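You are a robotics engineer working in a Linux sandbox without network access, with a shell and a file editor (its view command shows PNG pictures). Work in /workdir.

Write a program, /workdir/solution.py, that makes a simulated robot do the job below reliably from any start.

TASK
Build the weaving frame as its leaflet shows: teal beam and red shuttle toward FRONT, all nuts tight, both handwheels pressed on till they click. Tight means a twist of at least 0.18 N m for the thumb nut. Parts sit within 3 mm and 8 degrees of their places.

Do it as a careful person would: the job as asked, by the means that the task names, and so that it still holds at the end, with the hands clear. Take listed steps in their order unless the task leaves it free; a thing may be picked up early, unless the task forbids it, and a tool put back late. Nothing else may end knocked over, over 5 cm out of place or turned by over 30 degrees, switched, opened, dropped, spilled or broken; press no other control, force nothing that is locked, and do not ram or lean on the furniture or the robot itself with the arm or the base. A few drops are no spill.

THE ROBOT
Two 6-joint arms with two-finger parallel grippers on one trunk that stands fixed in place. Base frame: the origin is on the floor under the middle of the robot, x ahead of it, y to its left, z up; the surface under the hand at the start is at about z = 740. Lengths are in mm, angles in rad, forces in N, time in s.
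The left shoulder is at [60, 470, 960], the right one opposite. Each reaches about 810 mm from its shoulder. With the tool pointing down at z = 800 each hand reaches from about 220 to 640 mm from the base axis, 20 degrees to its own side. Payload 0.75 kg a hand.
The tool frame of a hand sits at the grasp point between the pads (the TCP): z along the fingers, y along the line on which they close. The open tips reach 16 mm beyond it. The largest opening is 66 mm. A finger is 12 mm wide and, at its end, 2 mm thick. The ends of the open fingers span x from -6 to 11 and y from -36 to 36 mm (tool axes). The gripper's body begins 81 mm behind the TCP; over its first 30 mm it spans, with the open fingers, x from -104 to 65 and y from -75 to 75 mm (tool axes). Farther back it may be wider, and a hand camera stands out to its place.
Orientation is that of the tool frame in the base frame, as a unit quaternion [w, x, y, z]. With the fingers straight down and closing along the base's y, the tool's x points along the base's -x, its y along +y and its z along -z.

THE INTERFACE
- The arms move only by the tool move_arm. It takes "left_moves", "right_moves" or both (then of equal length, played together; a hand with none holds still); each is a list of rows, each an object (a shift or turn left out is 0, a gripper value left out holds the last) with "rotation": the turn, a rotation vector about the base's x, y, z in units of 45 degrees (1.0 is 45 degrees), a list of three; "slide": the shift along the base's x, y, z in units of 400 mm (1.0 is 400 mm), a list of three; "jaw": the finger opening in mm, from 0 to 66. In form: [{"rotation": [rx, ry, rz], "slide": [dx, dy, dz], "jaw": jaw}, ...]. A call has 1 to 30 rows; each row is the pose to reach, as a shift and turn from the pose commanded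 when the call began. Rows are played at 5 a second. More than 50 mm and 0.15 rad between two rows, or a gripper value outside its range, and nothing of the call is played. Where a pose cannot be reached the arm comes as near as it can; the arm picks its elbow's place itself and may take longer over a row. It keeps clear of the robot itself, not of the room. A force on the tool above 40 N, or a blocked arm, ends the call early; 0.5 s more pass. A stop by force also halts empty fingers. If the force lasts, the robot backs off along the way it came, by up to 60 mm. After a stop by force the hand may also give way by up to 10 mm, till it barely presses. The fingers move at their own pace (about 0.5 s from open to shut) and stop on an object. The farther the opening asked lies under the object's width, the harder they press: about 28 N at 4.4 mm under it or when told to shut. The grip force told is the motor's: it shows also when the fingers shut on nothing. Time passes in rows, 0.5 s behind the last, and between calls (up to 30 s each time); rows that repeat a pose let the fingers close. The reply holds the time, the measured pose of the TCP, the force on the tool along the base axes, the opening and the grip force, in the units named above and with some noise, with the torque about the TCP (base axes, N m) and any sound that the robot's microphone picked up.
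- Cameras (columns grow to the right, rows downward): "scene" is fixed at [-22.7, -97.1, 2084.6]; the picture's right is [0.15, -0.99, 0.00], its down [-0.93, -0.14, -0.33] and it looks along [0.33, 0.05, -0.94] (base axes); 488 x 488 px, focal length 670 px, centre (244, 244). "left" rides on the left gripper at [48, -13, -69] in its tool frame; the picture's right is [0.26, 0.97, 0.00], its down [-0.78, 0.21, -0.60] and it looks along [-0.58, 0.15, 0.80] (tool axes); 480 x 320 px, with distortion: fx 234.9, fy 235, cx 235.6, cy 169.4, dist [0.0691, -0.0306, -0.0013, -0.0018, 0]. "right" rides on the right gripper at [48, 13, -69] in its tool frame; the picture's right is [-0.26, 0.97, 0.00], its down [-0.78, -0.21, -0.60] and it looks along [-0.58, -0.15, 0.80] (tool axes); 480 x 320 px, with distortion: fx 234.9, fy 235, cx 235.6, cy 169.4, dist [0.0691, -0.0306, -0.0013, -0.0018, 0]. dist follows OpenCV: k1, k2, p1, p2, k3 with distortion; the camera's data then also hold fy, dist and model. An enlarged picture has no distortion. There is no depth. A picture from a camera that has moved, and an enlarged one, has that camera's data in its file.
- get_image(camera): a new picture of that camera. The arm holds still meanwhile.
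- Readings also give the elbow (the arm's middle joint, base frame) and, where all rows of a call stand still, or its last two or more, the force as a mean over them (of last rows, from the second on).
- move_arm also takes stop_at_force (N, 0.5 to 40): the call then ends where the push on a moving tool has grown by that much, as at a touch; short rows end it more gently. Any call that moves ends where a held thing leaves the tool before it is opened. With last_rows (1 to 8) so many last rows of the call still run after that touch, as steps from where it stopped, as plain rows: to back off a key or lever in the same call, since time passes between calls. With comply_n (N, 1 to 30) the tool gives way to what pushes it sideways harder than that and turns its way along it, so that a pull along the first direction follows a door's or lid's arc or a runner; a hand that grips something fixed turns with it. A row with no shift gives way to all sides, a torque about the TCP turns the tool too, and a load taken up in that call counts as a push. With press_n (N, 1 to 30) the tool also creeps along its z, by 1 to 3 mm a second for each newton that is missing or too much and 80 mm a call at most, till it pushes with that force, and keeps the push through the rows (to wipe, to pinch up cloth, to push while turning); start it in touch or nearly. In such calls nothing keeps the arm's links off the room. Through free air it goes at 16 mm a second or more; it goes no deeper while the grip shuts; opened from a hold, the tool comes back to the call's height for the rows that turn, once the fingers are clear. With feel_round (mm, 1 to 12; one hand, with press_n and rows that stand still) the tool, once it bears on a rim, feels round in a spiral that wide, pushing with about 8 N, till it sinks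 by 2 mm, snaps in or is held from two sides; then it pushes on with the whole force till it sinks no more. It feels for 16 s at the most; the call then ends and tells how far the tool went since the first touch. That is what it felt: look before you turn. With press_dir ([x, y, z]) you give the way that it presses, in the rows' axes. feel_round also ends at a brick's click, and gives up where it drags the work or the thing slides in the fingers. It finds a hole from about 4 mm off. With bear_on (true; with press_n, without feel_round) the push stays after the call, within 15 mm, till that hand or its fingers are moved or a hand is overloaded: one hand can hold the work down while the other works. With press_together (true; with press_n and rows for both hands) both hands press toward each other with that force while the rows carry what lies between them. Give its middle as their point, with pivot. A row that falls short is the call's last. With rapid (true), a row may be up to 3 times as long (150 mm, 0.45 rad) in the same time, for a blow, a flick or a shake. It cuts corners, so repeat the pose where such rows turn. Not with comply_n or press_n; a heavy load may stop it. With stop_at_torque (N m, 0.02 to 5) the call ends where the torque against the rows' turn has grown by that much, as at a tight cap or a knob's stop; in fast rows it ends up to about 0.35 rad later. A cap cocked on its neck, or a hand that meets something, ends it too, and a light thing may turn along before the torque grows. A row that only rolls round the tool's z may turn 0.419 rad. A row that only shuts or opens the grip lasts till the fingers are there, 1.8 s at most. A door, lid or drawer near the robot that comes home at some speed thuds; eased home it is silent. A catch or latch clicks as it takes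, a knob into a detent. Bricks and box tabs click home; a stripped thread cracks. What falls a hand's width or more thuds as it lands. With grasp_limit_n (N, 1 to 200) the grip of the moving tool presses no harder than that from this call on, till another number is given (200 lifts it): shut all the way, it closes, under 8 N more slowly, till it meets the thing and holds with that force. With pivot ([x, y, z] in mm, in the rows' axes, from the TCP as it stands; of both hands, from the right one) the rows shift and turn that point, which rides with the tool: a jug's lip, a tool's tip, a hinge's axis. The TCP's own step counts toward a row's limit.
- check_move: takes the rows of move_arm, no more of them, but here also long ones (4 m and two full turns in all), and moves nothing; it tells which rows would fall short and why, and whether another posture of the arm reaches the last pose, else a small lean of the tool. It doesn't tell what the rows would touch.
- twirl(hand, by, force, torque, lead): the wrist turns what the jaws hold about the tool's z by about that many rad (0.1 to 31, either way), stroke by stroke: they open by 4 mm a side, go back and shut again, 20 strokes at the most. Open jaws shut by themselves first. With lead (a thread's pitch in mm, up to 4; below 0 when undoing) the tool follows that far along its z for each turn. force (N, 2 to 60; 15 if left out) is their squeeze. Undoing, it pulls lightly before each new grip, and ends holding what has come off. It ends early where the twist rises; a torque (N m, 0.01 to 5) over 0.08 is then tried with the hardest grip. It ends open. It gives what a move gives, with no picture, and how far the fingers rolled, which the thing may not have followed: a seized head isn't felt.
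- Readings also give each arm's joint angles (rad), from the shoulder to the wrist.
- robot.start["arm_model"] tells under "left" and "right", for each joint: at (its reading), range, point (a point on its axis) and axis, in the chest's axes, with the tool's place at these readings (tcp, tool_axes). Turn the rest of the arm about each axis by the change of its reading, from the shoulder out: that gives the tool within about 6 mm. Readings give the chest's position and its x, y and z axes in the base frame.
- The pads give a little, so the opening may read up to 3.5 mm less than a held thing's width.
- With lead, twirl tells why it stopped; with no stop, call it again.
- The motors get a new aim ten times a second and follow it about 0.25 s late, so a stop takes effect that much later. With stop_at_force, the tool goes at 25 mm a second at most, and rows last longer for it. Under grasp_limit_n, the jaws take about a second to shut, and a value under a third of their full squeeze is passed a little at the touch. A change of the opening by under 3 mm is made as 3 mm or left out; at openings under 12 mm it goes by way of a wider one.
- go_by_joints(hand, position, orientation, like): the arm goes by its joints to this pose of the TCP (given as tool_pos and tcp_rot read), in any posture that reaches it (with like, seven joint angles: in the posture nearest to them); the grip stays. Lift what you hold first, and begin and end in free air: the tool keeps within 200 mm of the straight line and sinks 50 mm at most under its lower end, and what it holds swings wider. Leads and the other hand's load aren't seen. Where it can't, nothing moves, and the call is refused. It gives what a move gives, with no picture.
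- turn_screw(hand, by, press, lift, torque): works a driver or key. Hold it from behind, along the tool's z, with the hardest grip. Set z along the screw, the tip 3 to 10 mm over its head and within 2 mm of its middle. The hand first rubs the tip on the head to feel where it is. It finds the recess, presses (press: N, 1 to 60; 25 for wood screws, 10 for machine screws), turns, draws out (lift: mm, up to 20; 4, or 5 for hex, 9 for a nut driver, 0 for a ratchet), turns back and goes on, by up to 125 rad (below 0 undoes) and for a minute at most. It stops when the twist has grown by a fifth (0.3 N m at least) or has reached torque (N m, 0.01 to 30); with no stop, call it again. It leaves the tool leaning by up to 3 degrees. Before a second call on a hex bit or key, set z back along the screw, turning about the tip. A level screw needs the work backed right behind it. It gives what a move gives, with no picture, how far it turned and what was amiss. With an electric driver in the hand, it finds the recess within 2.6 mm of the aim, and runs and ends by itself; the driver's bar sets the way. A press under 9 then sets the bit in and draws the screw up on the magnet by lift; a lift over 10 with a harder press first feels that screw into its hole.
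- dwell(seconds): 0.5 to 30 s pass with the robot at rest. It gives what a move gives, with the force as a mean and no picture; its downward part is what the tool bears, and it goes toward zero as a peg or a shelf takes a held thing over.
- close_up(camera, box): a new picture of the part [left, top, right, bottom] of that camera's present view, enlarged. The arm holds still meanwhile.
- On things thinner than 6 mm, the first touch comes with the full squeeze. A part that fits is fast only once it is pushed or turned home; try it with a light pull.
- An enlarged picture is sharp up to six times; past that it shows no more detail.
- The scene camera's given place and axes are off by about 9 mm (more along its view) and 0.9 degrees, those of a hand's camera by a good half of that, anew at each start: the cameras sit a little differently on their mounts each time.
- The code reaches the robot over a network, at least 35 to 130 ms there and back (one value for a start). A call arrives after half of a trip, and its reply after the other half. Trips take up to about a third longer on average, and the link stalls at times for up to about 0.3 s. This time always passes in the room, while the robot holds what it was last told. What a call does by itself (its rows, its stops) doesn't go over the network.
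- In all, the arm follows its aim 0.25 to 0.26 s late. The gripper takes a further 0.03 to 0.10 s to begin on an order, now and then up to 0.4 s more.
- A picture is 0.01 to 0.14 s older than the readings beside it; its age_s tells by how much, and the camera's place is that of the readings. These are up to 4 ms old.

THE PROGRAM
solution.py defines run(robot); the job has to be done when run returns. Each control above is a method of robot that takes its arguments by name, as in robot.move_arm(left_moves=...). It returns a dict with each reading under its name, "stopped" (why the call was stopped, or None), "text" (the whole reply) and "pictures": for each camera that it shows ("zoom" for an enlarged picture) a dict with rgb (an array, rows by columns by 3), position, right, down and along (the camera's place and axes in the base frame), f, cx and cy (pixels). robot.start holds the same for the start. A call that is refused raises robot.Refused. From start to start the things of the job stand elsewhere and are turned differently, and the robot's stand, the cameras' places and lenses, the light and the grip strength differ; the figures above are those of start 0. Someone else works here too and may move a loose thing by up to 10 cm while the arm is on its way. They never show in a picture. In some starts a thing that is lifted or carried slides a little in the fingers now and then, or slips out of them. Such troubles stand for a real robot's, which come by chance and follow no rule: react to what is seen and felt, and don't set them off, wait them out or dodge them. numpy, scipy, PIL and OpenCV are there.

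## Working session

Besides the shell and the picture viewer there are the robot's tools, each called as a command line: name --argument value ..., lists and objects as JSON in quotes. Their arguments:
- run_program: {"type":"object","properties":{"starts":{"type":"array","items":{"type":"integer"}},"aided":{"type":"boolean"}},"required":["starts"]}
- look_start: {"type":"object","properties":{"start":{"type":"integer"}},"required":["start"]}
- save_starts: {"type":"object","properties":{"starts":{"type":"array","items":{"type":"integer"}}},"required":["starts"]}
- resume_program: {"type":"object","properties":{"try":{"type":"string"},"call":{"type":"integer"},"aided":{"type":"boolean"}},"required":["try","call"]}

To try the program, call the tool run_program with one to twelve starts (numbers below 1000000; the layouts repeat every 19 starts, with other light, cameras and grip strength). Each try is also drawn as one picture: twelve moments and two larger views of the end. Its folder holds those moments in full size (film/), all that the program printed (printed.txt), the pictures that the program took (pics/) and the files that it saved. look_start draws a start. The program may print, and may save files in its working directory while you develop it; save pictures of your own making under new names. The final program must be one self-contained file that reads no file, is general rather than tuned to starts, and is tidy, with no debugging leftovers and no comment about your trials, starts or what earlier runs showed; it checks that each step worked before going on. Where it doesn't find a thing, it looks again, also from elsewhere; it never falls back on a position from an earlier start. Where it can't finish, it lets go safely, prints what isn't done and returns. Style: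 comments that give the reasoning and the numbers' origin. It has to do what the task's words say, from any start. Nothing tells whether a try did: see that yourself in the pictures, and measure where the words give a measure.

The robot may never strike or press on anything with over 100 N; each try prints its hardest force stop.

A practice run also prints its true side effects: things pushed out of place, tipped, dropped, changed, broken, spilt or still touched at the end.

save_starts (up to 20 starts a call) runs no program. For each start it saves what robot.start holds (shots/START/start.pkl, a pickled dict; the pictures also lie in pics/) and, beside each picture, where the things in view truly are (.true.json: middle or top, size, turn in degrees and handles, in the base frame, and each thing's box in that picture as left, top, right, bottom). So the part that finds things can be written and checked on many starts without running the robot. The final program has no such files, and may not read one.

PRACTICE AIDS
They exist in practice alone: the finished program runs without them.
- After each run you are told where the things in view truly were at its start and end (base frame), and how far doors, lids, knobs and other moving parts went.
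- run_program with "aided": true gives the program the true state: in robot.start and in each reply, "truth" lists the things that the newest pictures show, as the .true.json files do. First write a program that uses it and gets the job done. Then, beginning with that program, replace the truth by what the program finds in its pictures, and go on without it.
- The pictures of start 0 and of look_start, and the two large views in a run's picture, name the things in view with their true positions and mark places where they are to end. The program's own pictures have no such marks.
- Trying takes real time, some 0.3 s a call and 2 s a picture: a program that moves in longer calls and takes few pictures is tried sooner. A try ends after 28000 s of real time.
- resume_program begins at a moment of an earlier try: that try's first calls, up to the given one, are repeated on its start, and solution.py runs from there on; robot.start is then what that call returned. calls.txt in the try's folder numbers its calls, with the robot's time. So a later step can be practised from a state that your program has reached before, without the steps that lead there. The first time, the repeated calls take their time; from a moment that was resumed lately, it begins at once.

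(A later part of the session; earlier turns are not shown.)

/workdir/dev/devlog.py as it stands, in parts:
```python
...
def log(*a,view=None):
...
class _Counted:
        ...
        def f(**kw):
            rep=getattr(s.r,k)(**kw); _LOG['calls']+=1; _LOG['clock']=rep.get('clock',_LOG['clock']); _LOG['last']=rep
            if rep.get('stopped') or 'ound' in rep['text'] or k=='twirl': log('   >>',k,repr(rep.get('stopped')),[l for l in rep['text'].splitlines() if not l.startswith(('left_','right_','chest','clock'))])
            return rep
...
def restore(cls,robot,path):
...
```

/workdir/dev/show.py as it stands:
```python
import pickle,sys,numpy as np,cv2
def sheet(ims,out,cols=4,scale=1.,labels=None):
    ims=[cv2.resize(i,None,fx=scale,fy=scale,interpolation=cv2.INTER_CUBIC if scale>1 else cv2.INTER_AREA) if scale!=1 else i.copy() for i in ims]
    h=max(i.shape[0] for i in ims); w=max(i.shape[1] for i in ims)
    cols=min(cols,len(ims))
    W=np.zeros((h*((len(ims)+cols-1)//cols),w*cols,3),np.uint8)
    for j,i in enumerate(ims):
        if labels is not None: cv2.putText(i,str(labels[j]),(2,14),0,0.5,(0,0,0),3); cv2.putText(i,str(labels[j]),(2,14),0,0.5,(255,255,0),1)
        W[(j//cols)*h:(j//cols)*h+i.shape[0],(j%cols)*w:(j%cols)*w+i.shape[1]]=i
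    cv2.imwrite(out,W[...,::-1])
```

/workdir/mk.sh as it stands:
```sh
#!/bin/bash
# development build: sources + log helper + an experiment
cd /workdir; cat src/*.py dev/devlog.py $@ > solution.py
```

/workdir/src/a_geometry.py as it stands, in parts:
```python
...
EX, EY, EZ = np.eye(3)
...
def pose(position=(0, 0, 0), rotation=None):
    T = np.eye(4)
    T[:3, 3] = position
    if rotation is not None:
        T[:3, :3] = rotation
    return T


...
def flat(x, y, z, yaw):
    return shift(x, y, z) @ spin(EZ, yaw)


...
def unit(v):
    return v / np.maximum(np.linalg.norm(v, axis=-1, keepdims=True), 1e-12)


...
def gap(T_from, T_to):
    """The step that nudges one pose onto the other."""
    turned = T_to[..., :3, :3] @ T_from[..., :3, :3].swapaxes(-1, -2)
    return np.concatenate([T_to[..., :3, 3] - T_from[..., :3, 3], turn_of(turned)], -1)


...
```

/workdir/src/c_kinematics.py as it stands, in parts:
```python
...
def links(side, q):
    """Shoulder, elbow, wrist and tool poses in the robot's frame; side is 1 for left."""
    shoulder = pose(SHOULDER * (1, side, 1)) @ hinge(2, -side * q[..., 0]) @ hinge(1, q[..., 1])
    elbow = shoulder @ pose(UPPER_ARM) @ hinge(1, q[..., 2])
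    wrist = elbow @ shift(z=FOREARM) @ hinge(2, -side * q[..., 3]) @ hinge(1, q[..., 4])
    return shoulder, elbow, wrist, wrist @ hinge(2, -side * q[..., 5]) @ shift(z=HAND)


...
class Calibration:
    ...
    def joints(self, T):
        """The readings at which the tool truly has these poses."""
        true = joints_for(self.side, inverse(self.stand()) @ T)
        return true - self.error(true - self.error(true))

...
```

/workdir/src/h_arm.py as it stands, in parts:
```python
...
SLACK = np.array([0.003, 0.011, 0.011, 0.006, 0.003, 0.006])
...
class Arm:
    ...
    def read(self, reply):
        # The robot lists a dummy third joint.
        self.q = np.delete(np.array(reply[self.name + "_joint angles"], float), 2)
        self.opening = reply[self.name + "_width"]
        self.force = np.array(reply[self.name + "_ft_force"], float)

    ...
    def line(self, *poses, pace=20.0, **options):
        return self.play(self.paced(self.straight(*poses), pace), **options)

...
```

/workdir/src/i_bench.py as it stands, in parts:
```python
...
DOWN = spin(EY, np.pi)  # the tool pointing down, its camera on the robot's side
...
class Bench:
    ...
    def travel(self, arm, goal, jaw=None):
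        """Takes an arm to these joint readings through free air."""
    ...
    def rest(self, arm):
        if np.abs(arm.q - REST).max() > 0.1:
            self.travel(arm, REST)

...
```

```bash
cd /workdir && cut -c1-150 runs/013*/log.txt | sed 's/^\[[^]]*\]//; s/  */ /g'
```

```text
 arrive [ -0. -3.14 9.15 -12.6 -11.45 -12.74]
 clock: 63.4
left_tool_pos: [359.4, 125.8, 864.4]
left_tcp_rot: [-0.017, 0.0, 1.0, 0.01]
left_ft_force: [-2.8, 2.8, -0.1]
left_wrist_torque: [0.01, 0.05, -0.01]
left_width: 66.0
left_finger_force: 0.0
left_joint angles: [0.848, 0.492, 0.0, 1.534, 0.016, 1.152, 0.841]
left_elbow: [188.1, 324.1, 1196.0]
right_tool_pos: [196.0, -357.6, 1044.3]
right_tcp_rot: [0.004, 0.002, 1.0, 0.004]
right_ft_force: [1.2, 1.2, 2.2]
right_wrist_torque: [0.03, -0.06, 0.0]
right_width: 66.0
right_finger_force: 0.0
right_joint angles: [0.689, -0.62, 0.0, 2.173, 0.002, 1.576, 0.693]
right_elbow: [-36.9, -550.2, 1239.0]
left joints allow a turn about the tool's z of: [3.84, -2.094]
chest position: [0.0, -0.1, 960.0]
chest axes: [[1.0, 0.0, 0.0], [0.0, 1.0, 0.0], [0.0, 0.0, 1.0]]
 dw [0. 0. 0.] [0. 0. 0.] [0.37 0.09 0.13] [0. 0. 0. 0. 0. 0.] [-2.4 3.1 0.6]
 dw [0. 0. 0.] [ 0. -0.3 0.3] [-0.01 -0.86 -0.26] [ 2. 2. -2. 0. 0. 0.] [-3.4 3.1 0.5]
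 dw [0. 0. 0.] [ 0.1 -0.6 0.3] [-0.01 -0.86 -0.26] [ 2. 2. -2. 0. 0. 0.] [-2.7 2.9 -0.3]
 dw [0. 0. 0.] [ 0.3 -1. 0.3] [ 0.21 -1.11 0.01] [ 2. 2. -3. 0. 0. 0.] [-1.6 4.1 0.1]
 mv [0. 0. 0.] [ 0.3 -1.1 0.3] [ 0.21 -1.11 0.01] [ 2. 2. -3. 0. 0. 0.] [-2.5 3.1 1. ]
 mv [0. 0. 0.] [ 0.4 -1.2 0.3] [ 0.21 -1.11 0.01] [ 2. 2. -3. 0. 0. 0.] [-1.4 1.8 0.6]
 mv [0. 0. 0.] [ 0.4 -1.3 0.4] [ 0.65 -1.61 0.53] [ 2. 2. -5. 0. 0. 0.] [-2. 3.1 1. ]
 mv [0. 0. 0.] [ 0.4 -1.4 0.4] [ 0.65 -1.61 0.53] [ 2. 2. -5. 0. 0. 0.] [-1.4 2.2 0.5]
 mv [0. 0. 1.5] [ 0.3 -1.3 0.4] [ 0.52 -1.46 -0.38] [ 2. 4. -5. 0. 0. 0.] [-1.5 2.4 0.5]
 mv [0. 0. 3.] [ 0.2 -1. 1.4] [ 0.2 -1.11 0.73] [ 2. 4. -9. 0. 9. 2.] [-1.9 4.1 -0.3]
 mv [0. 0. 4.5] [ 0. -0.9 1.5] [ 0.28 -1.21 1. ] [ 2. 4. -10. 0. 10. 2.] [-1.1 2.7 -1.1]
 mv [0. 0. 6.] [ 0. -0.9 1.6] [ 0.02 -0.91 1.02] [ 2. 4. -10. 0. 12. 2.] [-0.8 0.1 -1.2]
 mv [0. 0. 7.5] [-0.7 -0.4 2. ] [-0.51 -0.32 1.06] [ 2. 4. -10. 0. 16. 2.] [-0.7 1.8 -1.1]
 mv [0. 0. 9.] [-1. -0.2 2.2] [-0.65 -0.17 1.06] [ 2. 4. -10. 0. 17. 2.] [-0.5 0.5 -2.1]
 mv [ 0. 0. 10.5] [-1.5 0. 2.2] [-1.31 -0.8 2.54] [ 4. 2. -12. 0. 21. 2.] [-1.1 1.8 -0.9]
 mv [ 0. 0. 12.] [-0.9 -0.4 4.1] [-1.15 -0.99 3.91] [ 4. 2. -17. 0. 28. 2.] [-1.3 1.4 -1.4]
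 mv [ 0. 0. 13.5] [-1.2 -0.1 4.4] [-1.38 -0.74 4.49] [ 4. 2. -19. 0. 33. 2.] [-1.4 1.1 -1.5]
 mv [ 0. 0. 12.] [-0.8 -0.6 4.6] [-0.99 -1.19 4.46] [ 4. 2. -19. 0. 30. 4.] [-0.1 0.1 -0.6]
 mv [ 0. 0. 10.5] [-0.6 -0.8 4.6] [-0.72 -1.49 4.44] [ 4. 2. -19. 0. 28. 4.] [-0.3 0. -1.3]
 mv [0. 0. 9.] [-0.4 -1.1 4.7] [-0.72 -1.49 4.44] [ 4. 2. -19. 0. 28. 4.] [-1.1 -1. -0.4]
 mv [0. 0. 7.5] [ 0.5 -2.1 4.7] [ 0.2 -2.53 4.37] [ 4. 2. -19. 0. 21. 4.] [ 0.8 -1. 1. ]
 mv [0. 0. 6.] [ 0.8 -2.4 4.7] [ 0.47 -2.83 4.36] [ 4. 2. -19. 0. 19. 4.] [0.7 0.4 0.3]
 mv [0. 0. 4.5] [ 1.7 -3.7 4.7] [ 1.66 -4.18 4.3 ] [ 4. 2. -19. 0. 10. 4.] [ 2.1 -2.1 -0.4]
 mv [0. 0. 3.] [ 2. -4.1 4.3] [ 1.89 -4.43 3.74] [ 4. 2. -17. 0. 5. 4.] [ 1.8 -1.3 0.3]
 mv [0. 0. 1.5] [ 2.1 -4. 3.7] [ 2.07 -4.63 3.46] [ 4. 2. -16. 0. 2. 4.] [ 1.6 -1.3 1.1]
 mv [0. 0. 0.] [ 1.9 -3.9 3.1] [ 1.91 -4.44 2.91] [ 4. 2. -14. 0. 0. 4.] [ 1.8 -1.4 1.4]
 mv [ 0. 0. -1.5] [ 2.1 -4.1 2.9] [ 2.17 -4.74 2.9 ] [ 4. 2. -14. 0. -2. 4.] [-0.8 0.1 0.5]
 mv [ 0. 0. -3.] [ 2.1 -4.3 0.2] [ 2.52 -5.13 0.57] [ 4. 7. -14. 0. -7. 4.] [-0.7 0.9 1.8]
 mv [ 0. 0. -4.5] [ 2.4 -4.6 0. ] [ 2.23 -4.79 -0.89] [ 4. 9. -12. 0. -9. 4.] [ 0.2 -0.6 1.2]
 mv [ 0. 0. -6.] [ 2.5 -4.6 -2.6] [ 2.57 -5.17 -3.23] [ 4. 14. -12. 0. -14. 4.] [0.4 0.4 1.3]
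 mv [ 0. 0. -7.5] [ 2.7 -4.8 -4.1] [ 2.84 -5.46 -4.05] [ 4. 14. -9. 0. -21. 4.] [ 1.1 -1. 1.6]
 mv [ 0. 0. -7.5] [ 2.6 -4.7 -4.4] [ 2.71 -5.31 -4.98] [ 4. 16. -9. 0. -21. 4.] [ 0.3 -1. 2.4]
 mv [ 0. 0. -7.5] [ 2.4 -4.8 -4.8] [ 2.71 -5.31 -4.98] [ 4. 16. -9. 0. -21. 4.] [ 0.6 -0.4 0.7]
 mv [ 1.5 0. -7.5] [ 2. -4.4 -5.4] [ 2.31 -4.86 -5.89] [ 4. 18. -9. 0. -19. 4.] [-0.9 0.9 1.2]
 mv [ 3. 0. -7.5] [ 2. -4. -6.3] [ 2.24 -4.78 -6.35] [ 4. 19. -9. 0. -19. 4.] [-1.7 1.4 0.9]
 mv [ 4.5 0. -7.5] [ 1.9 -3.8 -6.4] [ 2.11 -4.64 -6.35] [ 4. 19. -9. 0. -18. 2.] [-1.4 1.8 0.3]
 mv [ 6. 0. -7.5] [ 1.7 -3.6 -6.5] [ 1.85 -4.34 -6.33] [ 4. 19. -9. 0. -16. 0.] [-3.1 2.1 -1.8]
 mv [ 7.5 0. -7.5] [ 3.2 -3.2 -7.9] [ 3.78 -3.75 -7.71] [ 0. 26. -16. 0. -12. -3.] [-2.9 4.2 0.7]
 mv [ 9. 0. -7.5] [ 5.2 -3. -8. ] [ 5.08 -3.13 -8.77] [ -3. 30. -19. 0. -11. -7.] [-3.7 2.7 0.1]
 mv [10.5 0. -7.5] [ 7.5 -2.8 -6.9] [ 7.53 -3.1 -7.3 ] [ -7. 32. -28. 0. -5. -8.] [-4. 3.5 -0.2]
 mv [12. 0. -7.5] [ 8.4 -2.7 -7. ] [ 8.25 -3.21 -7.24] [ -8. 33. -30. 0. -5. -10.] [-3.3 3.7 -0.2]
 mv [13.5 0. -7.5] [ 9.4 -3.2 -7. ] [ 9.82 -3.58 -7.24] [-10. 37. -37. 0. -2. -12.] [-3.8 3.7 0.5]
 mv [12. 0. -7.5] [ 9.9 -2.9 -7. ] [ 9.82 -3.58 -7.24] [-10. 37. -37. 0. -2. -12.] [-1.4 0.7 0.6]
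 mv [10.5 0. -7.5] [10.2 -3.1 -7.3] [10.09 -3.87 -7.25] [-10. 37. -37. 0. -4. -12.] [ 0.6 0.9 -0.4]
 mv [ 9. 0. -7.5] [10.4 -3.3 -7.5] [10.05 -3.82 -7.8 ] [-10. 37. -35. 0. -7. -12.] [ 1.6 -1.6 0.9]
 mv [ 7.5 0. -7.5] [ 9.8 -2.9 -8.1] [ 9.6 -3.33 -8.32] [-10. 37. -33. 0. -7. -12.] [ 2.9 -1.9 0.6]
 mv [ 6. 0. -7.5] [ 9.5 -2.4 -8.7] [ 9.21 -2.88 -9.12] [-10. 37. -30. 0. -9. -12.] [ 2.4 -1.7 -0.2]
 mv [ 4.5 0. -7.5] [ 7.4 -3.2 -9.7] [ 7.67 -3.25 -10.19] [ -7. 37. -26. 0. -12. -7.] [ 3.3 -2. -0.6]
 mv [ 3. 0. -7.5] [ 5.7 -2.9 -11. ] [ 6.13 -2.91 -11.51] [ -5. 37. -21. 0. -14. -5.] [ 2.6 -2. -1.3]
 mv [ 1.5 0. -7.5] [ 3.4 -2.4 -13.1] [ 2.91 -2.76 -13.87] [ 0. 37. -12. 0. -18. -1.] [ 2.5 -3.5 -0.6]
 mv [ 0. 0. -7.5] [ 2.6 -2.2 -14. ] [ 2.64 -2.44 -14.66] [ 0. 37. -9. 0. -21. 0.] [ 3.2 -2.4 -0.4]
 mv [-1.5 0. -7.5] [ 0.8 -2.2 -15.3] [ 0.59 -2.88 -15.32] [ 4. 35. -3. 0. -25. 4.] [ 3.5 -4.7 -0.8]
 mv [-3. 0. -7.5] [ -1.2 -2.4 -15.5] [ -1.3 -2.81 -15.69] [ 7. 33. 2. 0. -26. 7.] [ 3.6 -4.2 -2.5]
 mv [-4.5 0. -7.5] [ -2.8 -1.4 -14.7] [ -2.24 -1.73 -15.21] [ 7. 28. 9. 0. -28. 9.] [ 4. -3. -1.2]
 mv [-6. 0. -7.5] [ -3.6 -2.1 -14.8] [ -3.66 -2.86 -14.83] [ 11. 26. 11. 0. -30. 11.] [ 3. -3.5 -1.2]
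 mv [-7.5 0. -7.5] [ -4.9 -1.9 -15. ] [ -4.92 -2.1 -15.66] [ 12. 25. 16. 0. -31. 12.] [ 2.5 -2.9 -0.8]
 mv [-7.5 0. -7.5] [ -5.2 -1.7 -14.8] [ -5.05 -1.95 -15.65] [ 12. 25. 16. 0. -30. 12.] [ 2.3 -2.2 -0.9]
 mv [-7.5 0. -7.5] [ -5.4 -1.7 -14.7] [ -4.91 -2.12 -14.74] [ 12. 23. 16. 0. -30. 12.] [ 1.3 -2.4 -1.2]
```

```bash
cd /workdir && cat > dev/e13.py <<'EOF'
def run(robot):
    b=restore(Bench,_Counted(robot),'/workdir/runs/012_start8/state/44.pkl'); r=b.robot
    arm=b.arms[0]; b.rest(arm.other); rng=np.random.default_rng(1); ALL=[]
    for T0 in (flat(60,100,135,0)@DOWN,flat(-60,300,135,1)@DOWN):
        b.travel(arm,arm.model.joints(T0)); D=[]; cmd=arm.aim.copy(); c0=cmd.copy(); v=np.zeros(6)
        for k in range(90):
            if k%4==0: v=rng.normal(0,1,6)*SLACK*.55-(cmd-c0)*.1
            new=cmd+v*(k%15!=14)
            st=gap(links(1,cmd)[3],links(1,new)[3]); cmd=new
            rep=r.move_arm(left_moves=[dict(slide=list(st[:3]/400),rotation=list(st[3:]/(np.pi/4)))]); arm.read(rep)
            D.append((cmd.copy(),rep['clock'],rep['left_tool_pos'],rep['left_tcp_rot'],arm.q.copy(),rep['left_ft_force'],rep['left_wrist_torque']))
        arm.aim=cmd; ALL.append(D)
    _pk.dump(ALL,open('D.pkl','wb'))
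EOF
./mk.sh dev/e13.py
cat > dev/t24.py <<'EOF'
from core import *
import matplotlib; matplotlib.use('Agg'); import matplotlib.pyplot as plt
EOF
cd dev; python3 t24.py
```

```text
Traceback (most recent call last):
  File "/workdir/dev/t24.py", line 2, in <module>
    import matplotlib; matplotlib.use('Agg'); import matplotlib.pyplot as plt
    ^^^^^^^^^^^^^^^^^
ModuleNotFoundError: No module named 'matplotlib'
```

resume_program --try "012_start8" --call 44

```text
start 8: the program ran to its end; ended at 214 s after 183 calls; force stops 0; side effects: none; picture: runs/014_start8/film.png
truly, at the start (base frame, mm): frame base middle [415.0, 20.0, 790.0], turned -90.0 degrees; frame side middle [420.0, 175.0, 771.0], turned -91.0 degrees; frame side middle [420.0, 237.0, 771.0], turned -89.0 degrees; teal cloth beam middle [407.0, -232.0, 771.0], turned 0.0 degrees; cream warp beam middle [473.0, -232.0, 771.0], turned 0.0 degrees; bearing cap middle [320.0, 298.0, 760.0], turned -103.0 degrees; bearing cap middle [505.0, 404.0, 750.0], turned 76.0 degrees; bearing cap middle [397.0, 361.0, 760.0], turned 168.0 degrees; bearing cap middle [523.0, 290.0, 759.0], turned -51.0 degrees; heddle middle [528.0, -225.0, 796.0], turned -90.0 degrees; shed stick middle [352.0, -225.0, 773.0], turned -90.0 degrees; red stick shuttle middle [305.0, -225.0, 773.0], turned -90.0 degrees; handwheel middle [246.0, -130.0, 772.0], turned -161.0 degrees; handwheel middle [246.0, -200.0, 772.0], turned -161.0 degrees; thumb nut middle [255.0, 290.0, 757.0], turned -90.0 degrees; thumb nut middle [255.0, 228.0, 757.0], turned -90.0 degrees
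truly, at the end (base frame, mm): frame base middle [415.0, 20.0, 790.0], turned -90.0 degrees; frame side middle [420.0, 175.0, 771.0], turned -91.0 degrees; frame side middle [420.0, 237.0, 771.0], turned -89.0 degrees; teal cloth beam middle [407.0, -232.0, 771.0], turned 0.0 degrees; cream warp beam middle [473.0, -232.0, 771.0], turned 0.0 degrees; bearing cap middle [320.0, 298.0, 760.0], turned -103.0 degrees; bearing cap middle [505.0, 404.0, 750.0], turned 76.0 degrees; bearing cap middle [397.0, 361.0, 760.0], turned 168.0 degrees; bearing cap middle [523.0, 290.0, 759.0], turned -51.0 degrees; heddle middle [528.0, -225.0, 796.0], turned -90.0 degrees; shed stick middle [352.0, -225.0, 773.0], turned -90.0 degrees; red stick shuttle middle [305.0, -225.0, 773.0], turned -90.0 degrees; handwheel middle [246.0, -130.0, 772.0], turned -161.0 degrees; handwheel middle [246.0, -200.0, 772.0], turned -161.0 degrees; thumb nut middle [255.0, 290.0, 757.0], turned -90.0 degrees; thumb nut middle [255.0, 228.0, 757.0], turned -90.0 degrees
```

```bash
cd /workdir/dev && cat > plot.py <<'EOF'
import numpy as np,cv2
def plot(series,w=700,h=200,title='',dots=False):
    im=np.full((h,w,3),255,np.uint8); X=np.concatenate([s[0] for s in series]); Y=np.concatenate([s[1] for s in series])
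    x0,x1,y0,y1=X.min(),X.max(),Y.min(),Y.max(); f=lambda x,y:np.c_[(x-x0)/(x1-x0+1e-9)*(w-50)+45,h-8-(y-y0)/(y1-y0+1e-9)*(h-24)].astype(np.int32)
    st=10**np.floor(np.log10((y1-y0)/2+1e-9)); st*=1 if (y1-y0)/st<7 else 2 if (y1-y0)/st<14 else 5
    for y in np.arange(np.ceil(y0/st)*st,y1,st):
        p=f(np.array([x0,x1]),np.array([y,y])); cv2.line(im,tuple(p[0]),tuple(p[1]),(220,220,220)); cv2.putText(im,f'{y:.3g}',(0,p[0,1]+4),0,.4,(0,0,0))
    for s,c in zip(series,[(255,0,0),(0,0,255),(0,160,0),(200,0,200),(0,0,0)]):
        p=f(np.array(s[0],float),np.array(s[1],float))
        if dots: [cv2.circle(im,tuple(q),2,c,-1) for q in p]
        else: cv2.polylines(im,[p],False,c,1,cv2.LINE_AA)
    cv2.putText(im,f'{title} x {x0:.3g}..{x1:.3g}',(50,12),0,.45,(0,0,0)); return im
EOF
cat > t24.py <<'EOF'
from core import *
from plot import plot
def jac(side,q):
    T=links(side,q)[3]; return gap(T,links(side,q+1e-5*np.eye(6))[3]).T/1e-5
def fuse(side,q,p,r):
    T=pose(p,Rotation.from_quat(np.roll(r,-1)).as_matrix()); J=jac(side,q); W=np.diag([1/.05**2]*3+[1/.0006**2]*3)
    return q+np.linalg.solve(J.T@W@J+np.eye(6)/.0005**2,J.T@W@gap(links(side,q)[3],T))
def data(path):
  out=[]
  for D in pickle.load(open(path,'rb')):
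    cmd=np.array([d[0] for d in D]); q=np.array([fuse(1,d[4],d[2],d[3]) for d in D]); t=np.array([d[1] for d in D])
    tau=np.array([jac(1,qq).T@np.r_[np.array(d[5])/1e3,d[6]] for qq,d in zip(q,D)]); out.append((t,cmd,q,tau))
  return out
if __name__=='__main__':
  ims=[]; O=data('/workdir/runs/014_start8/D.pkl')
  for j in range(6):
    t,cmd,q,tau=O[0]
    ims.append(plot([(t,(cmd[:,j]-cmd[0,j])*1e3),(t,(q[:,j]-cmd[0,j])*1e3)],500,190,f'q{j}'))
    ims.append(plot([((cmd-q)[1:,j]*1e3,np.diff(q[:,j])*1e3) for t,cmd,q,tau in O],500,190,'dq vs u',True))
    ims.append(plot([((cmd-q)[:,j]*1e3,tau[:,j]) for t,cmd,q,tau in O],500,190,'tau vs u',True))
  sheet(ims,'/workdir/pics/a.png',cols=3)
EOF
python3 t24.py
```

```text
(no output)
```

View /workdir/pics/a.png

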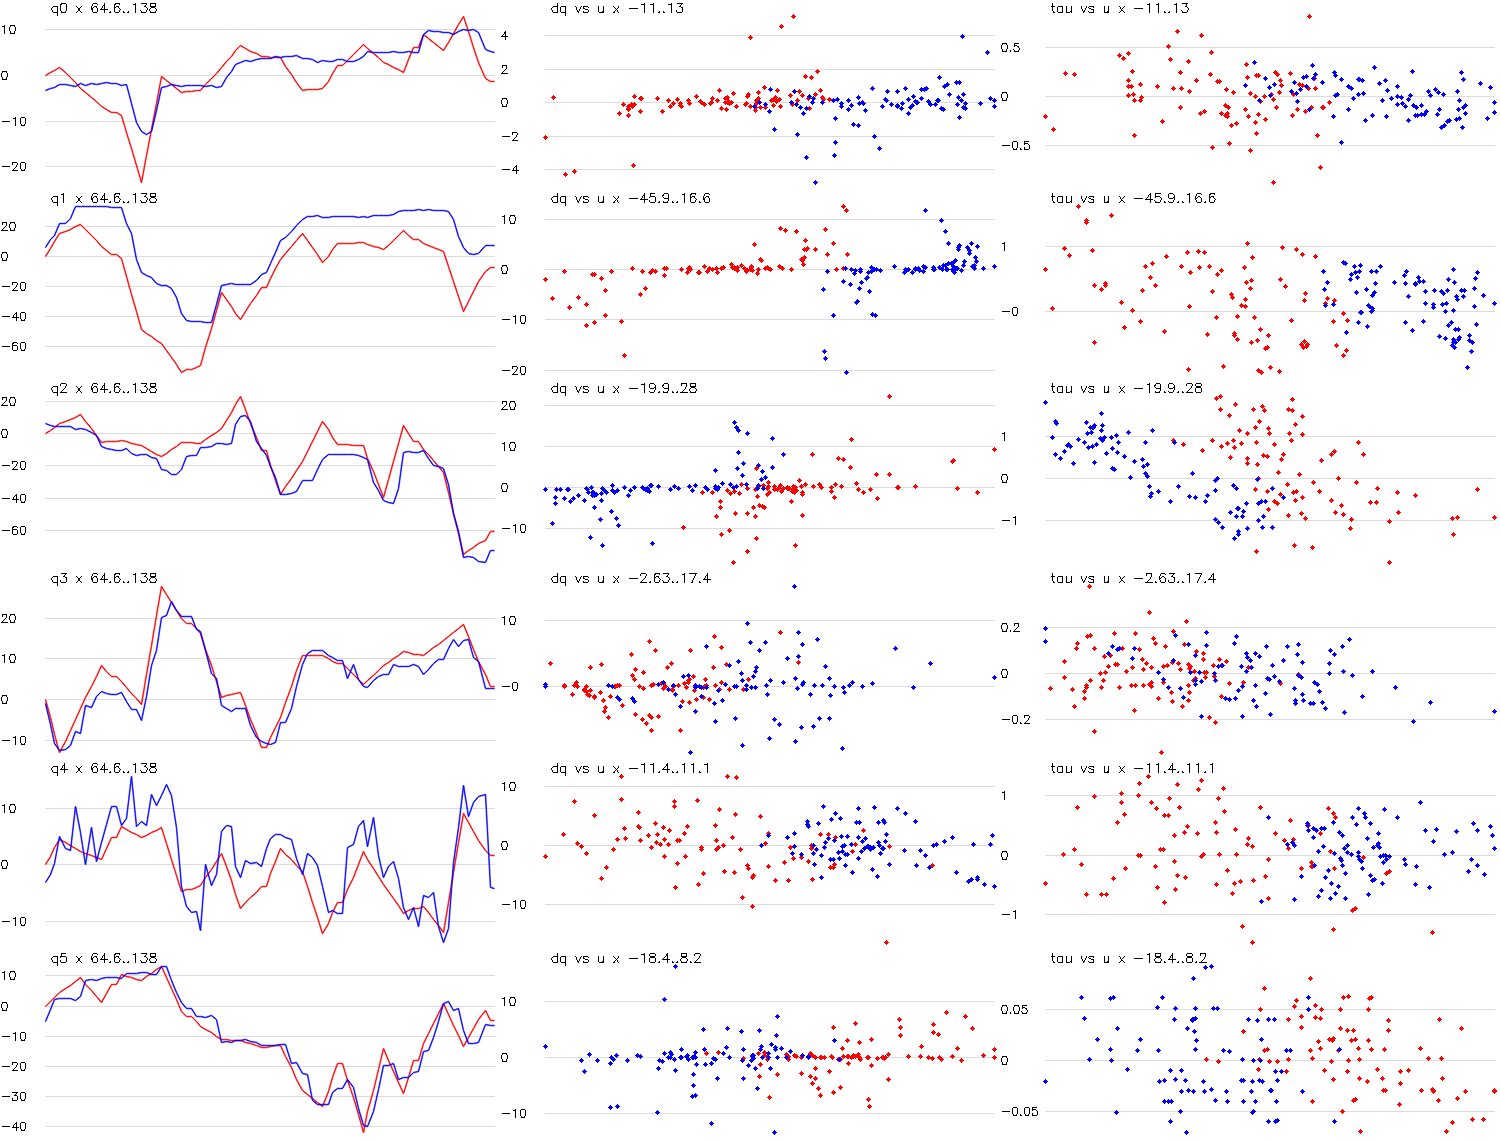

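```bash
cd /workdir/dev && cat > t25.py <<'EOF'
from t24 import *
O=data('/workdir/runs/014_start8/D.pkl')
for t,cmd,q,tau in O:
    v=np.diff(cmd,axis=0,prepend=cmd[:1]); u=(cmd-q); dq=np.diff(q,axis=0,prepend=q[:1])
    for j in (4,3,5):
        for nm,X in (('v',v),('u',np.delete(u,j,1)),('dq',np.delete(dq,j,1))):
            A=np.c_[X,np.ones(len(X))]; c=np.linalg.lstsq(A,u[:,j],rcond=None)[0]; print(j,nm,c[:-1].round(2),round(u[:,j].std()*1e3,1),round((u[:,j]-A@c).std()*1e3,1))
t,cmd,q,tau=O[0]; D=pickle.load(open('/workdir/runs/014_start8/D.pkl','rb'))[0]
for k in range(0,32): print(k,round(t[k],1),((cmd[k]-cmd[0])*1e3).round(1),((q[k]-cmd[0])*1e3).round(1),D[k][5])
EOF
python3 t25.py
```

```text
4 v [-0.17  0.07  0.15  0.07  1.03  0.28] 4.2 3.9
4 u [-0.21  0.07 -0.28 -0.39 -0.07] 4.2 3.7
4 dq [-0.01  0.01  0.14 -0.01  0.24] 4.2 4.1
3 v [-0.18 -0.08  0.09  0.53  0.31  0.15] 2.3 1.8
3 u [-0.08 -0.02 -0.12 -0.13 -0.06] 2.3 2.2
3 dq [ 0.5  -0.1  -0.01  0.07  0.17] 2.3 2.1
5 v [-0.07  0.1   0.03  0.03 -0.26  0.82] 3.8 2.7
5 u [ 0.02  0.07 -0.05 -0.16 -0.07] 3.8 3.7
5 dq [ 0.22  0.21 -0.13 -0.23 -0.23] 3.8 3.6
4 v [-0.39  0.06  0.02 -0.23  0.21 -0.02] 2.7 2.4
4 u [-0.14  0.06 -0.05 -0.09 -0.09] 2.7 2.6
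4 dq [-0.38  0.01  0.04 -0.24  0.03] 2.7 2.5
3 v [-0.04 -0.08 -0.    0.35 -0.15  0.12] 3.5 3.2
3 u [-0.01  0.02  0.16 -0.11 -0.46] 3.5 2.8
3 dq [ 0.45  0.03  0.07 -0.15  0.16] 3.5 3.3
5 v [-0.3   0.09  0.07  0.02  0.16  0.66] 3.6 2.8
5 u [ 0.1   0.12  0.08 -0.54 -0.12] 3.6 3.0
5 dq [-0.49  0.22  0.11 -0.15  0.15] 3.6 3.4
0 64.6 [0. 0. 0. 0. 0. 0.] [-3.4  5.6  6.2 -1.  -3.  -5.1] [-2.8, 2.1, 0.3]
1 65.5 [ 0.6  5.   2.  -4.3  1.5  1.5] [-2.9 10.8  5.1 -6.  -1.6 -1.2] [-2.4, 2.0, 0.9]
2 66.2 [ 1.1  9.9  4.  -8.6  3.   2.9] [ -2.7  13.8   4.5 -10.7   0.2   2. ] [-2.7, 2.7, 1.0]
3 67.0 [  1.7  14.9   6.  -12.9   4.5   4.4] [ -2.   21.8   4.4 -12.5   5.1   2.5] [-2.3, 3.9, 0.5]
4 67.9 [  0.6  16.4   7.4 -10.2   3.9   5.6] [ -1.9  21.8   4.6 -12.3   2.9   2.5] [-0.7, 1.0, 1.3]
5 68.7 [-0.5 18.   8.8 -7.5  3.4  6.8] [ -2.1  24.7   4.3 -11.3   2.5   2.3] [-2.4, 1.8, 0.2]
6 69.5 [-1.6 19.5 10.2 -4.8  2.8  8.1] [-2.4 32.7  2.7 -7.8 10.4  1.8] [-3.5, 3.7, 0.1]
7 70.4 [-2.7 21.  11.6 -2.1  2.3  9.3] [-1.8 32.6  2.9 -8.3  5.7  3.3] [0.1, -0.1, 0.3]
8 71.2 [-3.7 17.4  7.3  0.5  2.   7.2] [-2.2 32.7  2.5 -1.5  0.   8.6] [1.2, -0.7, 1.0]
9 72.1 [-4.7 13.9  3.1  3.1  1.7  5.2] [-1.8 33.   0.4 -2.   6.5  8.8] [-1.4, 0.7, 0.5]
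10 73.0 [-5.7 10.3 -1.2  5.7  1.3  3.2] [-2.  33.3 -1.1  0.8  0.6  8.4] [-0.5, 0.2, -1.2]
11 73.8 [-6.7  6.7 -5.5  8.3  1.   1.1] [-1.8 32.8 -8.   1.9  3.9  9.2] [-2.5, 2.0, -1.3]
12 74.6 [-7.4  4.  -5.1  7.   2.9  4.2] [-1.5 33.  -9.1  1.4  7.2  9.4] [-2.0, 1.9, -1.2]
13 75.4 [-8.1  1.2 -4.7  5.7  4.8  7.2] [ -1.7  32.4 -10.    1.3  10.3   9.3] [-1.0, 0.2, -1.0]
14 76.2 [-8.1  1.2 -4.7  5.7  4.8  7.2] [ -1.8  32.2 -10.2   1.2  10.4   9.3] [-0.7, 0.6, -1.4]
15 77.0 [-8.8 -1.5 -4.3  4.4  6.7 10.3] [ -2.2  32.3 -10.3   1.7   6.9   9.1] [2.7, -2.7, -0.7]
16 77.9 [-12.4 -13.3  -5.1   3.    6.2   9.8] [-1.9 22.  -9.  -0.5  8.2 10.7] [3.1, -1.8, -0.8]
17 78.7 [-16.1 -25.   -6.    1.6   5.8   9.4] [ -6.2  15.2 -12.3  -2.5  15.7  10.8] [-0.9, 0.2, -2.6]
18 79.5 [-19.7 -36.8  -6.8   0.2   5.3   8.9] [-10.3  -1.9 -13.4  -2.6   6.8  10.8] [4.4, -4.5, -0.4]
19 80.3 [-23.4 -48.6  -7.6  -1.2   4.8   8.5] [-12.4 -11.1 -12.8  -5.    7.6  11.1] [2.3, -1.4, -1.1]
20 81.1 [-17.6 -51.   -9.3   6.1   5.3   9.7] [-12.9 -12.9 -13.1   0.9   6.9  11.1] [1.8, -1.0, -1.0]
21 81.9 [-11.8 -53.3 -11.1  13.4   5.7  10.9] [-12.2 -13.9 -14.8   8.4  12.4  10.6] [-0.2, -0.2, -1.8]
22 82.7 [ -6.1 -55.7 -12.8  20.7   6.1  12. ] [ -7.7 -18.1 -15.2  12.   10.5  10.5] [1.5, -1.6, -1.0]
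23 83.5 [ -0.3 -58.1 -14.5  28.    6.6  13.2] [ -2.5 -19.1 -22.   20.1  12.3  13. ] [2.1, -2.0, -1.1]
24 84.4 [ -1.2 -62.7 -12.2  26.    3.7   9.5] [ -2.4 -19.5 -22.9  20.7  14.2  13.1] [-0.2, 0.1, -1.9]
25 85.2 [ -2.  -67.4 -10.   23.9   0.9   5.8] [ -1.9 -21.5 -25.5  24.1  12.3   8.4] [2.2, -1.5, -1.5]
26 86.0 [ -2.9 -72.   -7.7  21.9  -1.9   2.1] [ -2.1 -27.1 -25.5  21.9   6.6   4.5] [3.0, -2.2, -0.4]
27 86.8 [ -3.8 -76.7  -5.4  19.9  -4.8  -1.7] [ -2.5 -37.7 -22.3  20.4  -3.7   1. ] [5.2, -5.2, 0.1]
28 87.6 [ -3.6 -75.2  -5.7  18.7  -4.4  -3.3] [ -2.2 -42.6 -14.2  20.5  -7.4  -0.9] [5.0, -4.5, -0.3]
29 88.4 [ -3.6 -75.2  -5.7  18.7  -4.4  -3.3] [ -2.2 -42.9 -13.6  20.5  -8.4  -0.9] [3.8, -3.1, -1.1]
30 89.2 [ -3.4 -73.8  -5.9  17.4  -4.   -5. ] [ -2.2 -43.3 -13.3  17.4  -8.1  -3.4] [3.4, -2.9, -1.3]
31 90.0 [ -3.2 -72.3  -6.2  16.2  -3.6  -6.6] [ -2.1 -43.1  -8.8  16.8 -11.5  -3.4] [5.3, -4.2, -0.1]
```

```bash
cd /workdir && cat > dev/e14.py <<'EOF'
def run(robot):
    b=restore(Bench,_Counted(robot),'/workdir/runs/012_start8/state/44.pkl'); r=b.robot
    arm=b.arms[0]; b.rest(arm.other)
    b.travel(arm,arm.model.joints(flat(60,100,135,0)@DOWN)); D=[]
    def rec(tag,rep):
        arm.read(rep); D.append((rep['left_tool_pos'],arm.q.copy()))
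        log(tag,np.array(rep['left_tool_pos'])-D[0][0],((arm.q-D[0][1])*1e3).round(),arm.force,round(rep['clock'],1))
    def mv(tag,d,rot=(0,0,0),n=1,**k): rec(tag,r.move_arm(left_moves=[dict(slide=list(np.array(d)/400),rotation=list(np.array(rot)/(np.pi/4)))]*n,**k))
    rec('dw',r.dwell(seconds=5))
    for k in range(8): mv('tiny',[0,0,.03])
    for k in range(8): mv('tinyrot',[0,0,0],[.0002,0,0])
    for k in range(8): mv('AB',[0,0,20*(-1)**k])
    for k in range(6): mv('AB4',[0,0,20*(-1)**k],n=4)
    for k in range(10): mv('ABrot',[0,0,0],[.01*(-1)**k,.01*(-1)**k,0])
    for k in range(12): mv('rad',[.5,-.5,0])
EOF
./mk.sh dev/e14.py
```

```text
(no output)
```

resume_program --try "012_start8" --call 44

```text
start 8: the program ran to its end; ended at 116 s after 55 calls; force stops 0; side effects: none; picture: runs/015_start8/film.png
truly, at the start (base frame, mm): frame base middle [415.0, 20.0, 790.0], turned -90.0 degrees; frame side middle [420.0, 175.0, 771.0], turned -91.0 degrees; frame side middle [420.0, 237.0, 771.0], turned -89.0 degrees; teal cloth beam middle [407.0, -232.0, 771.0], turned 0.0 degrees; cream warp beam middle [473.0, -232.0, 771.0], turned 0.0 degrees; bearing cap middle [320.0, 298.0, 760.0], turned -103.0 degrees; bearing cap middle [505.0, 404.0, 750.0], turned 76.0 degrees; bearing cap middle [397.0, 361.0, 760.0], turned 168.0 degrees; bearing cap middle [523.0, 290.0, 759.0], turned -51.0 degrees; heddle middle [528.0, -225.0, 796.0], turned -90.0 degrees; shed stick middle [352.0, -225.0, 773.0], turned -90.0 degrees; red stick shuttle middle [305.0, -225.0, 773.0], turned -90.0 degrees; handwheel middle [246.0, -130.0, 772.0], turned -161.0 degrees; handwheel middle [246.0, -200.0, 772.0], turned -161.0 degrees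; thumb nut middle [255.0, 290.0, 757.0], turned -90.0 degrees; thumb nut middle [255.0, 228.0, 757.0], turned -90.0 degrees
truly, at the end (base frame, mm): frame base middle [415.0, 20.0, 790.0], turned -90.0 degrees; frame side middle [420.0, 175.0, 771.0], turned -91.0 degrees; frame side middle [420.0, 237.0, 771.0], turned -89.0 degrees; teal cloth beam middle [407.0, -232.0, 771.0], turned 0.0 degrees; cream warp beam middle [473.0, -232.0, 771.0], turned 0.0 degrees; bearing cap middle [320.0, 298.0, 760.0], turned -103.0 degrees; bearing cap middle [505.0, 404.0, 750.0], turned 76.0 degrees; bearing cap middle [397.0, 361.0, 760.0], turned 168.0 degrees; bearing cap middle [523.0, 290.0, 759.0], turned -51.0 degrees; heddle middle [528.0, -225.0, 796.0], turned -90.0 degrees; shed stick middle [352.0, -225.0, 773.0], turned -90.0 degrees; red stick shuttle middle [305.0, -225.0, 773.0], turned -90.0 degrees; handwheel middle [246.0, -130.0, 772.0], turned -161.0 degrees; handwheel middle [246.0, -200.0, 772.0], turned -161.0 degrees; thumb nut middle [255.0, 290.0, 757.0], turned -90.0 degrees; thumb nut middle [255.0, 228.0, 757.0], turned -90.0 degrees
```

```bash
cd /workdir && cut -c1-150 runs/015*/log.txt | sed 's/^\[[^]]*\]//; s/  */ /g'
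```

```text
 dw [0. 0. 0.] [0. 0. 0. 0. 0. 0.] [-2.6 2.5 0.6] 69.4
 tiny [ 0. -0.2 0. ] [0. 0. 0. 0. 0. 0.] [-3.5 2.1 0.3] 70.3
 tiny [ 0.1 -0.3 0. ] [0. 0. 0. 0. 0. 0.] [-3.2 2.7 -0.4] 71.2
 tiny [ 0.1 -0.4 0. ] [ 0. 2. -1. 0. 0. 0.] [-2.2 4. 0. ] 72.0
 tiny [ 0.1 -0.4 0. ] [ 0. 2. -1. 0. 0. 0.] [-1.9 2.4 -0.2] 72.8
 tiny [ 0.1 -0.5 0. ] [ 0. 2. -1. 0. 0. 0.] [-2.1 3.1 -0.1] 73.5
 tiny [ 0.2 -0.6 0. ] [ 0. 2. -1. 0. 0. 0.] [-2.3 3.1 1.3] 74.3
 tiny [ 0.3 -0.7 0. ] [ 0. 2. -1. 0. 0. 0.] [-1.9 2.1 0.4] 75.2
 tiny [ 0.3 -0.8 0. ] [ 0. 2. -1. 0. -1. 0.] [-1.9 2.3 0.9] 76.0
 tinyrot [ 0.3 -0.8 0. ] [ 0. 2. -3. 0. -1. 0.] [-1.5 2.9 0.3] 76.8
 tinyrot [ 0.3 -0.9 0. ] [ 0. 2. -3. 0. -1. 0.] [-2.6 2.6 0.5] 77.6
 tinyrot [ 0.3 -1. 0. ] [ 2. 2. -3. 0. -1. 0.] [-3.1 2.6 0.7] 78.4
 tinyrot [ 0.3 -1.5 0.2] [ 2. 4. -7. 0. 4. 0.] [-4.6 4. 0.1] 79.2
 tinyrot [ 0.4 -1.6 0.3] [ 2. 4. -8. 0. 4. 0.] [-4.6 3.7 0.4] 80.0
 tinyrot [ 0.4 -1.7 0.3] [ 2. 6. -8. 0. 4. 0.] [-2.7 2.4 -0.2] 80.8
 tinyrot [ 0.5 -1.8 0.4] [ 2. 6. -8. 0. 4. 0.] [-3.3 2.5 0.3] 81.7
 tinyrot [ 0.2 -1.6 0.4] [ 2. 6. -8. 0. 6. 0.] [-3.1 3.1 0.3] 82.5
 AB [-1.6 0.3 8.1] [ 2. 6. -35. 0. 55. 2.] [-0.3 0.6 -2.1] 83.3
 AB [ 2.1 -3.3 3.6] [ 2. 6. -19. 0. 9. 2.] [ 1.6 -1.3 0.9] 84.1
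 AB [-3.2 1.3 5. ] [ 2. 4. -22. 0. 48. 2.] [ 0.7 0.3 -2.3] 84.9
 AB [ 2.2 -3.3 2.8] [ 2. 4. -15. 0. 4. 2.] [ 2.5 -1.1 1.5] 85.7
 AB [-1.2 -0.8 8.8] [ 2. 4. -36. 0. 55. 2.] [-1.2 0.9 -1.2] 86.5
 AB [ 1.6 -2.8 3.5] [ 2. 4. -19. 0. 9. 2.] [ 2.1 -2.1 0.7] 87.3
 AB [-2.1 0.3 7.9] [ 2. 4. -33. 0. 53. 2.] [-0.3 0.7 -2.6] 88.2
 AB [ 3.8 -4.7 6.1] [ 2. 6. -29. 0. 13. 2.] [ 0.5 -0.2 1.9] 89.0
 AB4 [ 0.3 -2. 12.4] [ 2. 6. -52. 0. 63. 2.] [-2.6 1.5 -1.7] 90.4
 AB4 [ 4.3 -5.3 4.8] [ 2. 9. -33. 0. 11. 2.] [ 0.7 -0.7 1.1] 91.8
 AB4 [-0.5 -1.5 8.5] [ 2. 9. -45. 0. 56. 2.] [-1.8 1.1 -1. ] 93.2
 AB4 [ 3.1 -4.5 3.2] [ 2. 9. -26. 0. 7. 2.] [ 1.3 -1. 0.7] 94.6
 AB4 [-1.3 -0.5 7.1] [ 2. 9. -38. 0. 56. 2.] [-0.1 0.8 -1.8] 96.0
 AB4 [ 2. -3.7 2. ] [ 2. 9. -21. 0. 7. 2.] [ 2. -2.2 0.5] 97.5
 ABrot [ 0. -1.4 1.8] [ 2. 9. -21. -1. 21. 2.] [-2.8 3.2 -0.4] 98.3
 ABrot [ 2.1 -3.2 0.5] [ 2. 11. -19. -1. 6. 2.] [ 2.9 -2.5 0.8] 99.2
 ABrot [-1.4 -1.1 0.1] [ 2. 11. -17. 2. 23. 2.] [-4.3 3.8 -0.3] 100.0
 ABrot [ 0.2 -1.2 0. ] [ 2. 11. -17. -1. 16. 2.] [-3. 0.6 0.5] 100.8
 ABrot [-0.4 -1.1 1.3] [ 2. 11. -22. -1. 27. 2.] [-3.9 4.4 -0.9] 101.6
 ABrot [ 1.4 -3.3 0.1] [ 2. 11. -21. 0. 9. 2.] [ 2.5 -2. 0.5] 102.4
 ABrot [-0.3 -1.3 1.7] [ 2. 14. -29. -1. 32. 2.] [-4.8 4.4 -0.5] 103.2
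 ABrot [ 1.7 -3.6 0.4] [ 2. 14. -26. 0. 13. 2.] [ 2.9 -1.5 0.5] 104.1
 ABrot [-0.4 -1.3 1. ] [ 4. 14. -28. -1. 32. 2.] [-4.5 4.3 -0.3] 104.9
 ABrot [ 1.3 -3.2 -0.8] [ 4. 14. -22. -1. 13. 2.] [ 2.5 -2.5 0.2] 105.7
 rad [ 1.1 -3.1 -0.9] [ 4. 14. -22. -1. 11. 2.] [0.7 0.2 0.2] 106.5
 rad [ 0.7 -2.6 -0.8] [ 4. 14. -22. -1. 16. 2.] [-3.1 2.2 0. ] 107.4
 rad [ 0.8 -2.8 -0.2] [ 4. 14. -24. 0. 18. 2.] [-3.9 4.5 0. ] 108.2
 rad [ 1.5 -3.4 0.9] [ 4. 16. -29. 0. 20. 2.] [-4.2 4. 0.3] 109.0
 rad [ 1.8 -3.7 0.9] [ 4. 16. -31. 0. 20. 2.] [-4.4 4. -0.6] 109.8
 rad [ 1.9 -3.9 1.3] [ 4. 18. -33. 0. 21. 2.] [-4.8 4.1 0.5] 110.6
 rad [ 3. -4.8 0.2] [ 4. 23. -42. 0. 23. 4.] [-4.3 3.6 0.3] 111.4
 rad [ 3.9 -5.5 0.1] [ 4. 28. -50. 0. 25. 4.] [-4.2 4.1 -0.2] 112.2
 rad [ 4.1 -5.8 0.1] [ 4. 30. -52. 0. 27. 4.] [-4.4 4.3 -0.1] 113.0
 rad [ 4.2 -6. 0.1] [ 4. 30. -54. 0. 28. 4.] [-4.6 5.1 -0.4] 113.8
 rad [ 5. -6.9 0. ] [ 4. 35. -61. 0. 32. 4.] [-5.5 4.3 0. ] 114.7
 rad [ 5.7 -7.9 0. ] [ 4. 39. -70. 0. 35. 4.] [-5.2 5.1 -0.3] 115.5
```

```bash
cd /workdir && cat > dev/e15.py <<'EOF'
def run(robot):
    b=restore(Bench,_Counted(robot),'/workdir/runs/012_start8/state/44.pkl'); r=b.robot
    arm=b.arms[0]; b.rest(arm.other)
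    b.travel(arm,arm.model.joints(flat(-20,140,135,0)@DOWN)); ALL={}
    def rec(tag,rep):
        arm.read(rep); ALL.setdefault(tag,[]).append((np.zeros(6),rep['clock'],rep['left_tool_pos'],rep['left_tcp_rot'],arm.q.copy(),rep.get('left_mean force',rep['left_ft_force']),rep['left_wrist_torque']))
    def mv(tag,d,rot=(0,0,0),n=1,**k): rec(tag,r.move_arm(left_moves=[dict(slide=list(np.array(d)/400),rotation=list(np.array(rot)/(np.pi/4)))]*n,**k))
    u=unit(np.array([300,-310,0.])); ax=np.cross(EZ,u)
    for k in range(40): mv('rad',u*.25)
    for k in range(40): mv('roll',[0,0,0],EZ*.001)
    for k in range(40): mv('pitch',[0,0,0],ax*.0007)
    for k in range(40): mv('down',-EZ*.4)
    for k in range(40): mv('radwig',u*.25,EZ*.03*(-1)**k)
    _pk.dump(list(ALL.values()),open('D.pkl','wb'))
EOF
./mk.sh dev/e15.py
cat > dev/t26.py <<'EOF'
from t24 import *
f=sys.argv[1]; O=data(f); R=pickle.load(open(f,'rb')); ims=[]
for (t,cmd,q,tau),D,nm in zip(O,R,'rad roll pitch down radwig'.split()):
    k=np.arange(len(t)); F=np.array([d[5] for d in D]); P=np.array([d[2] for d in D]); P-=P[0]; u=unit(np.array([300,-310,0.]))
    ims.append(plot([(k,(q[:,j]-q[0,j])*1e3) for j in (1,2,4)]+([(k,(q[:,5]-q[0,5])*1e3)] if nm=='roll' else []),500,220,nm+' q1 q2 q4'))
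    ims.append(plot([(k,F@u),(k,F[:,2])],500,220,'Fr Fz'))
    ims.append(plot([(k,P@u),(k,P[:,2]),(k,P@np.cross(EZ,u))],500,220,'r z t'))
sheet(ims,'/workdir/pics/a.png',cols=3)
EOF
```

```text
(no output)
```

resume_program --try "012_start8" --call 44

```text
start 8: the program ran to its end; ended at 226 s after 202 calls; force stops 0; side effects: none; picture: runs/016_start8/film.png
truly, at the start (base frame, mm): frame base middle [415.0, 20.0, 790.0], turned -90.0 degrees; frame side middle [420.0, 175.0, 771.0], turned -91.0 degrees; frame side middle [420.0, 237.0, 771.0], turned -89.0 degrees; teal cloth beam middle [407.0, -232.0, 771.0], turned 0.0 degrees; cream warp beam middle [473.0, -232.0, 771.0], turned 0.0 degrees; bearing cap middle [320.0, 298.0, 760.0], turned -103.0 degrees; bearing cap middle [505.0, 404.0, 750.0], turned 76.0 degrees; bearing cap middle [397.0, 361.0, 760.0], turned 168.0 degrees; bearing cap middle [523.0, 290.0, 759.0], turned -51.0 degrees; heddle middle [528.0, -225.0, 796.0], turned -90.0 degrees; shed stick middle [352.0, -225.0, 773.0], turned -90.0 degrees; red stick shuttle middle [305.0, -225.0, 773.0], turned -90.0 degrees; handwheel middle [246.0, -130.0, 772.0], turned -161.0 degrees; handwheel middle [246.0, -200.0, 772.0], turned -161.0 degrees; thumb nut middle [255.0, 290.0, 757.0], turned -90.0 degrees; thumb nut middle [255.0, 228.0, 757.0], turned -90.0 degrees
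truly, at the end (base frame, mm): frame base middle [415.0, 20.0, 790.0], turned -90.0 degrees; frame side middle [420.0, 175.0, 771.0], turned -91.0 degrees; frame side middle [420.0, 237.0, 771.0], turned -89.0 degrees; teal cloth beam middle [407.0, -232.0, 771.0], turned 0.0 degrees; cream warp beam middle [473.0, -232.0, 771.0], turned 0.0 degrees; bearing cap middle [320.0, 298.0, 760.0], turned -103.0 degrees; bearing cap middle [505.0, 404.0, 750.0], turned 76.0 degrees; bearing cap middle [397.0, 361.0, 760.0], turned 168.0 degrees; bearing cap middle [523.0, 290.0, 759.0], turned -51.0 degrees; heddle middle [528.0, -225.0, 796.0], turned -90.0 degrees; shed stick middle [352.0, -225.0, 773.0], turned -90.0 degrees; red stick shuttle middle [305.0, -225.0, 773.0], turned -90.0 degrees; handwheel middle [246.0, -130.0, 772.0], turned -161.0 degrees; handwheel middle [246.0, -200.0, 772.0], turned -161.0 degrees; thumb nut middle [255.0, 290.0, 757.0], turned -90.0 degrees; thumb nut middle [255.0, 228.0, 757.0], turned -90.0 degrees
```

```bash
cd /workdir/dev && python3 t26.py /workdir/runs/016_start8/D.pkl
```

```text
(no output)
```

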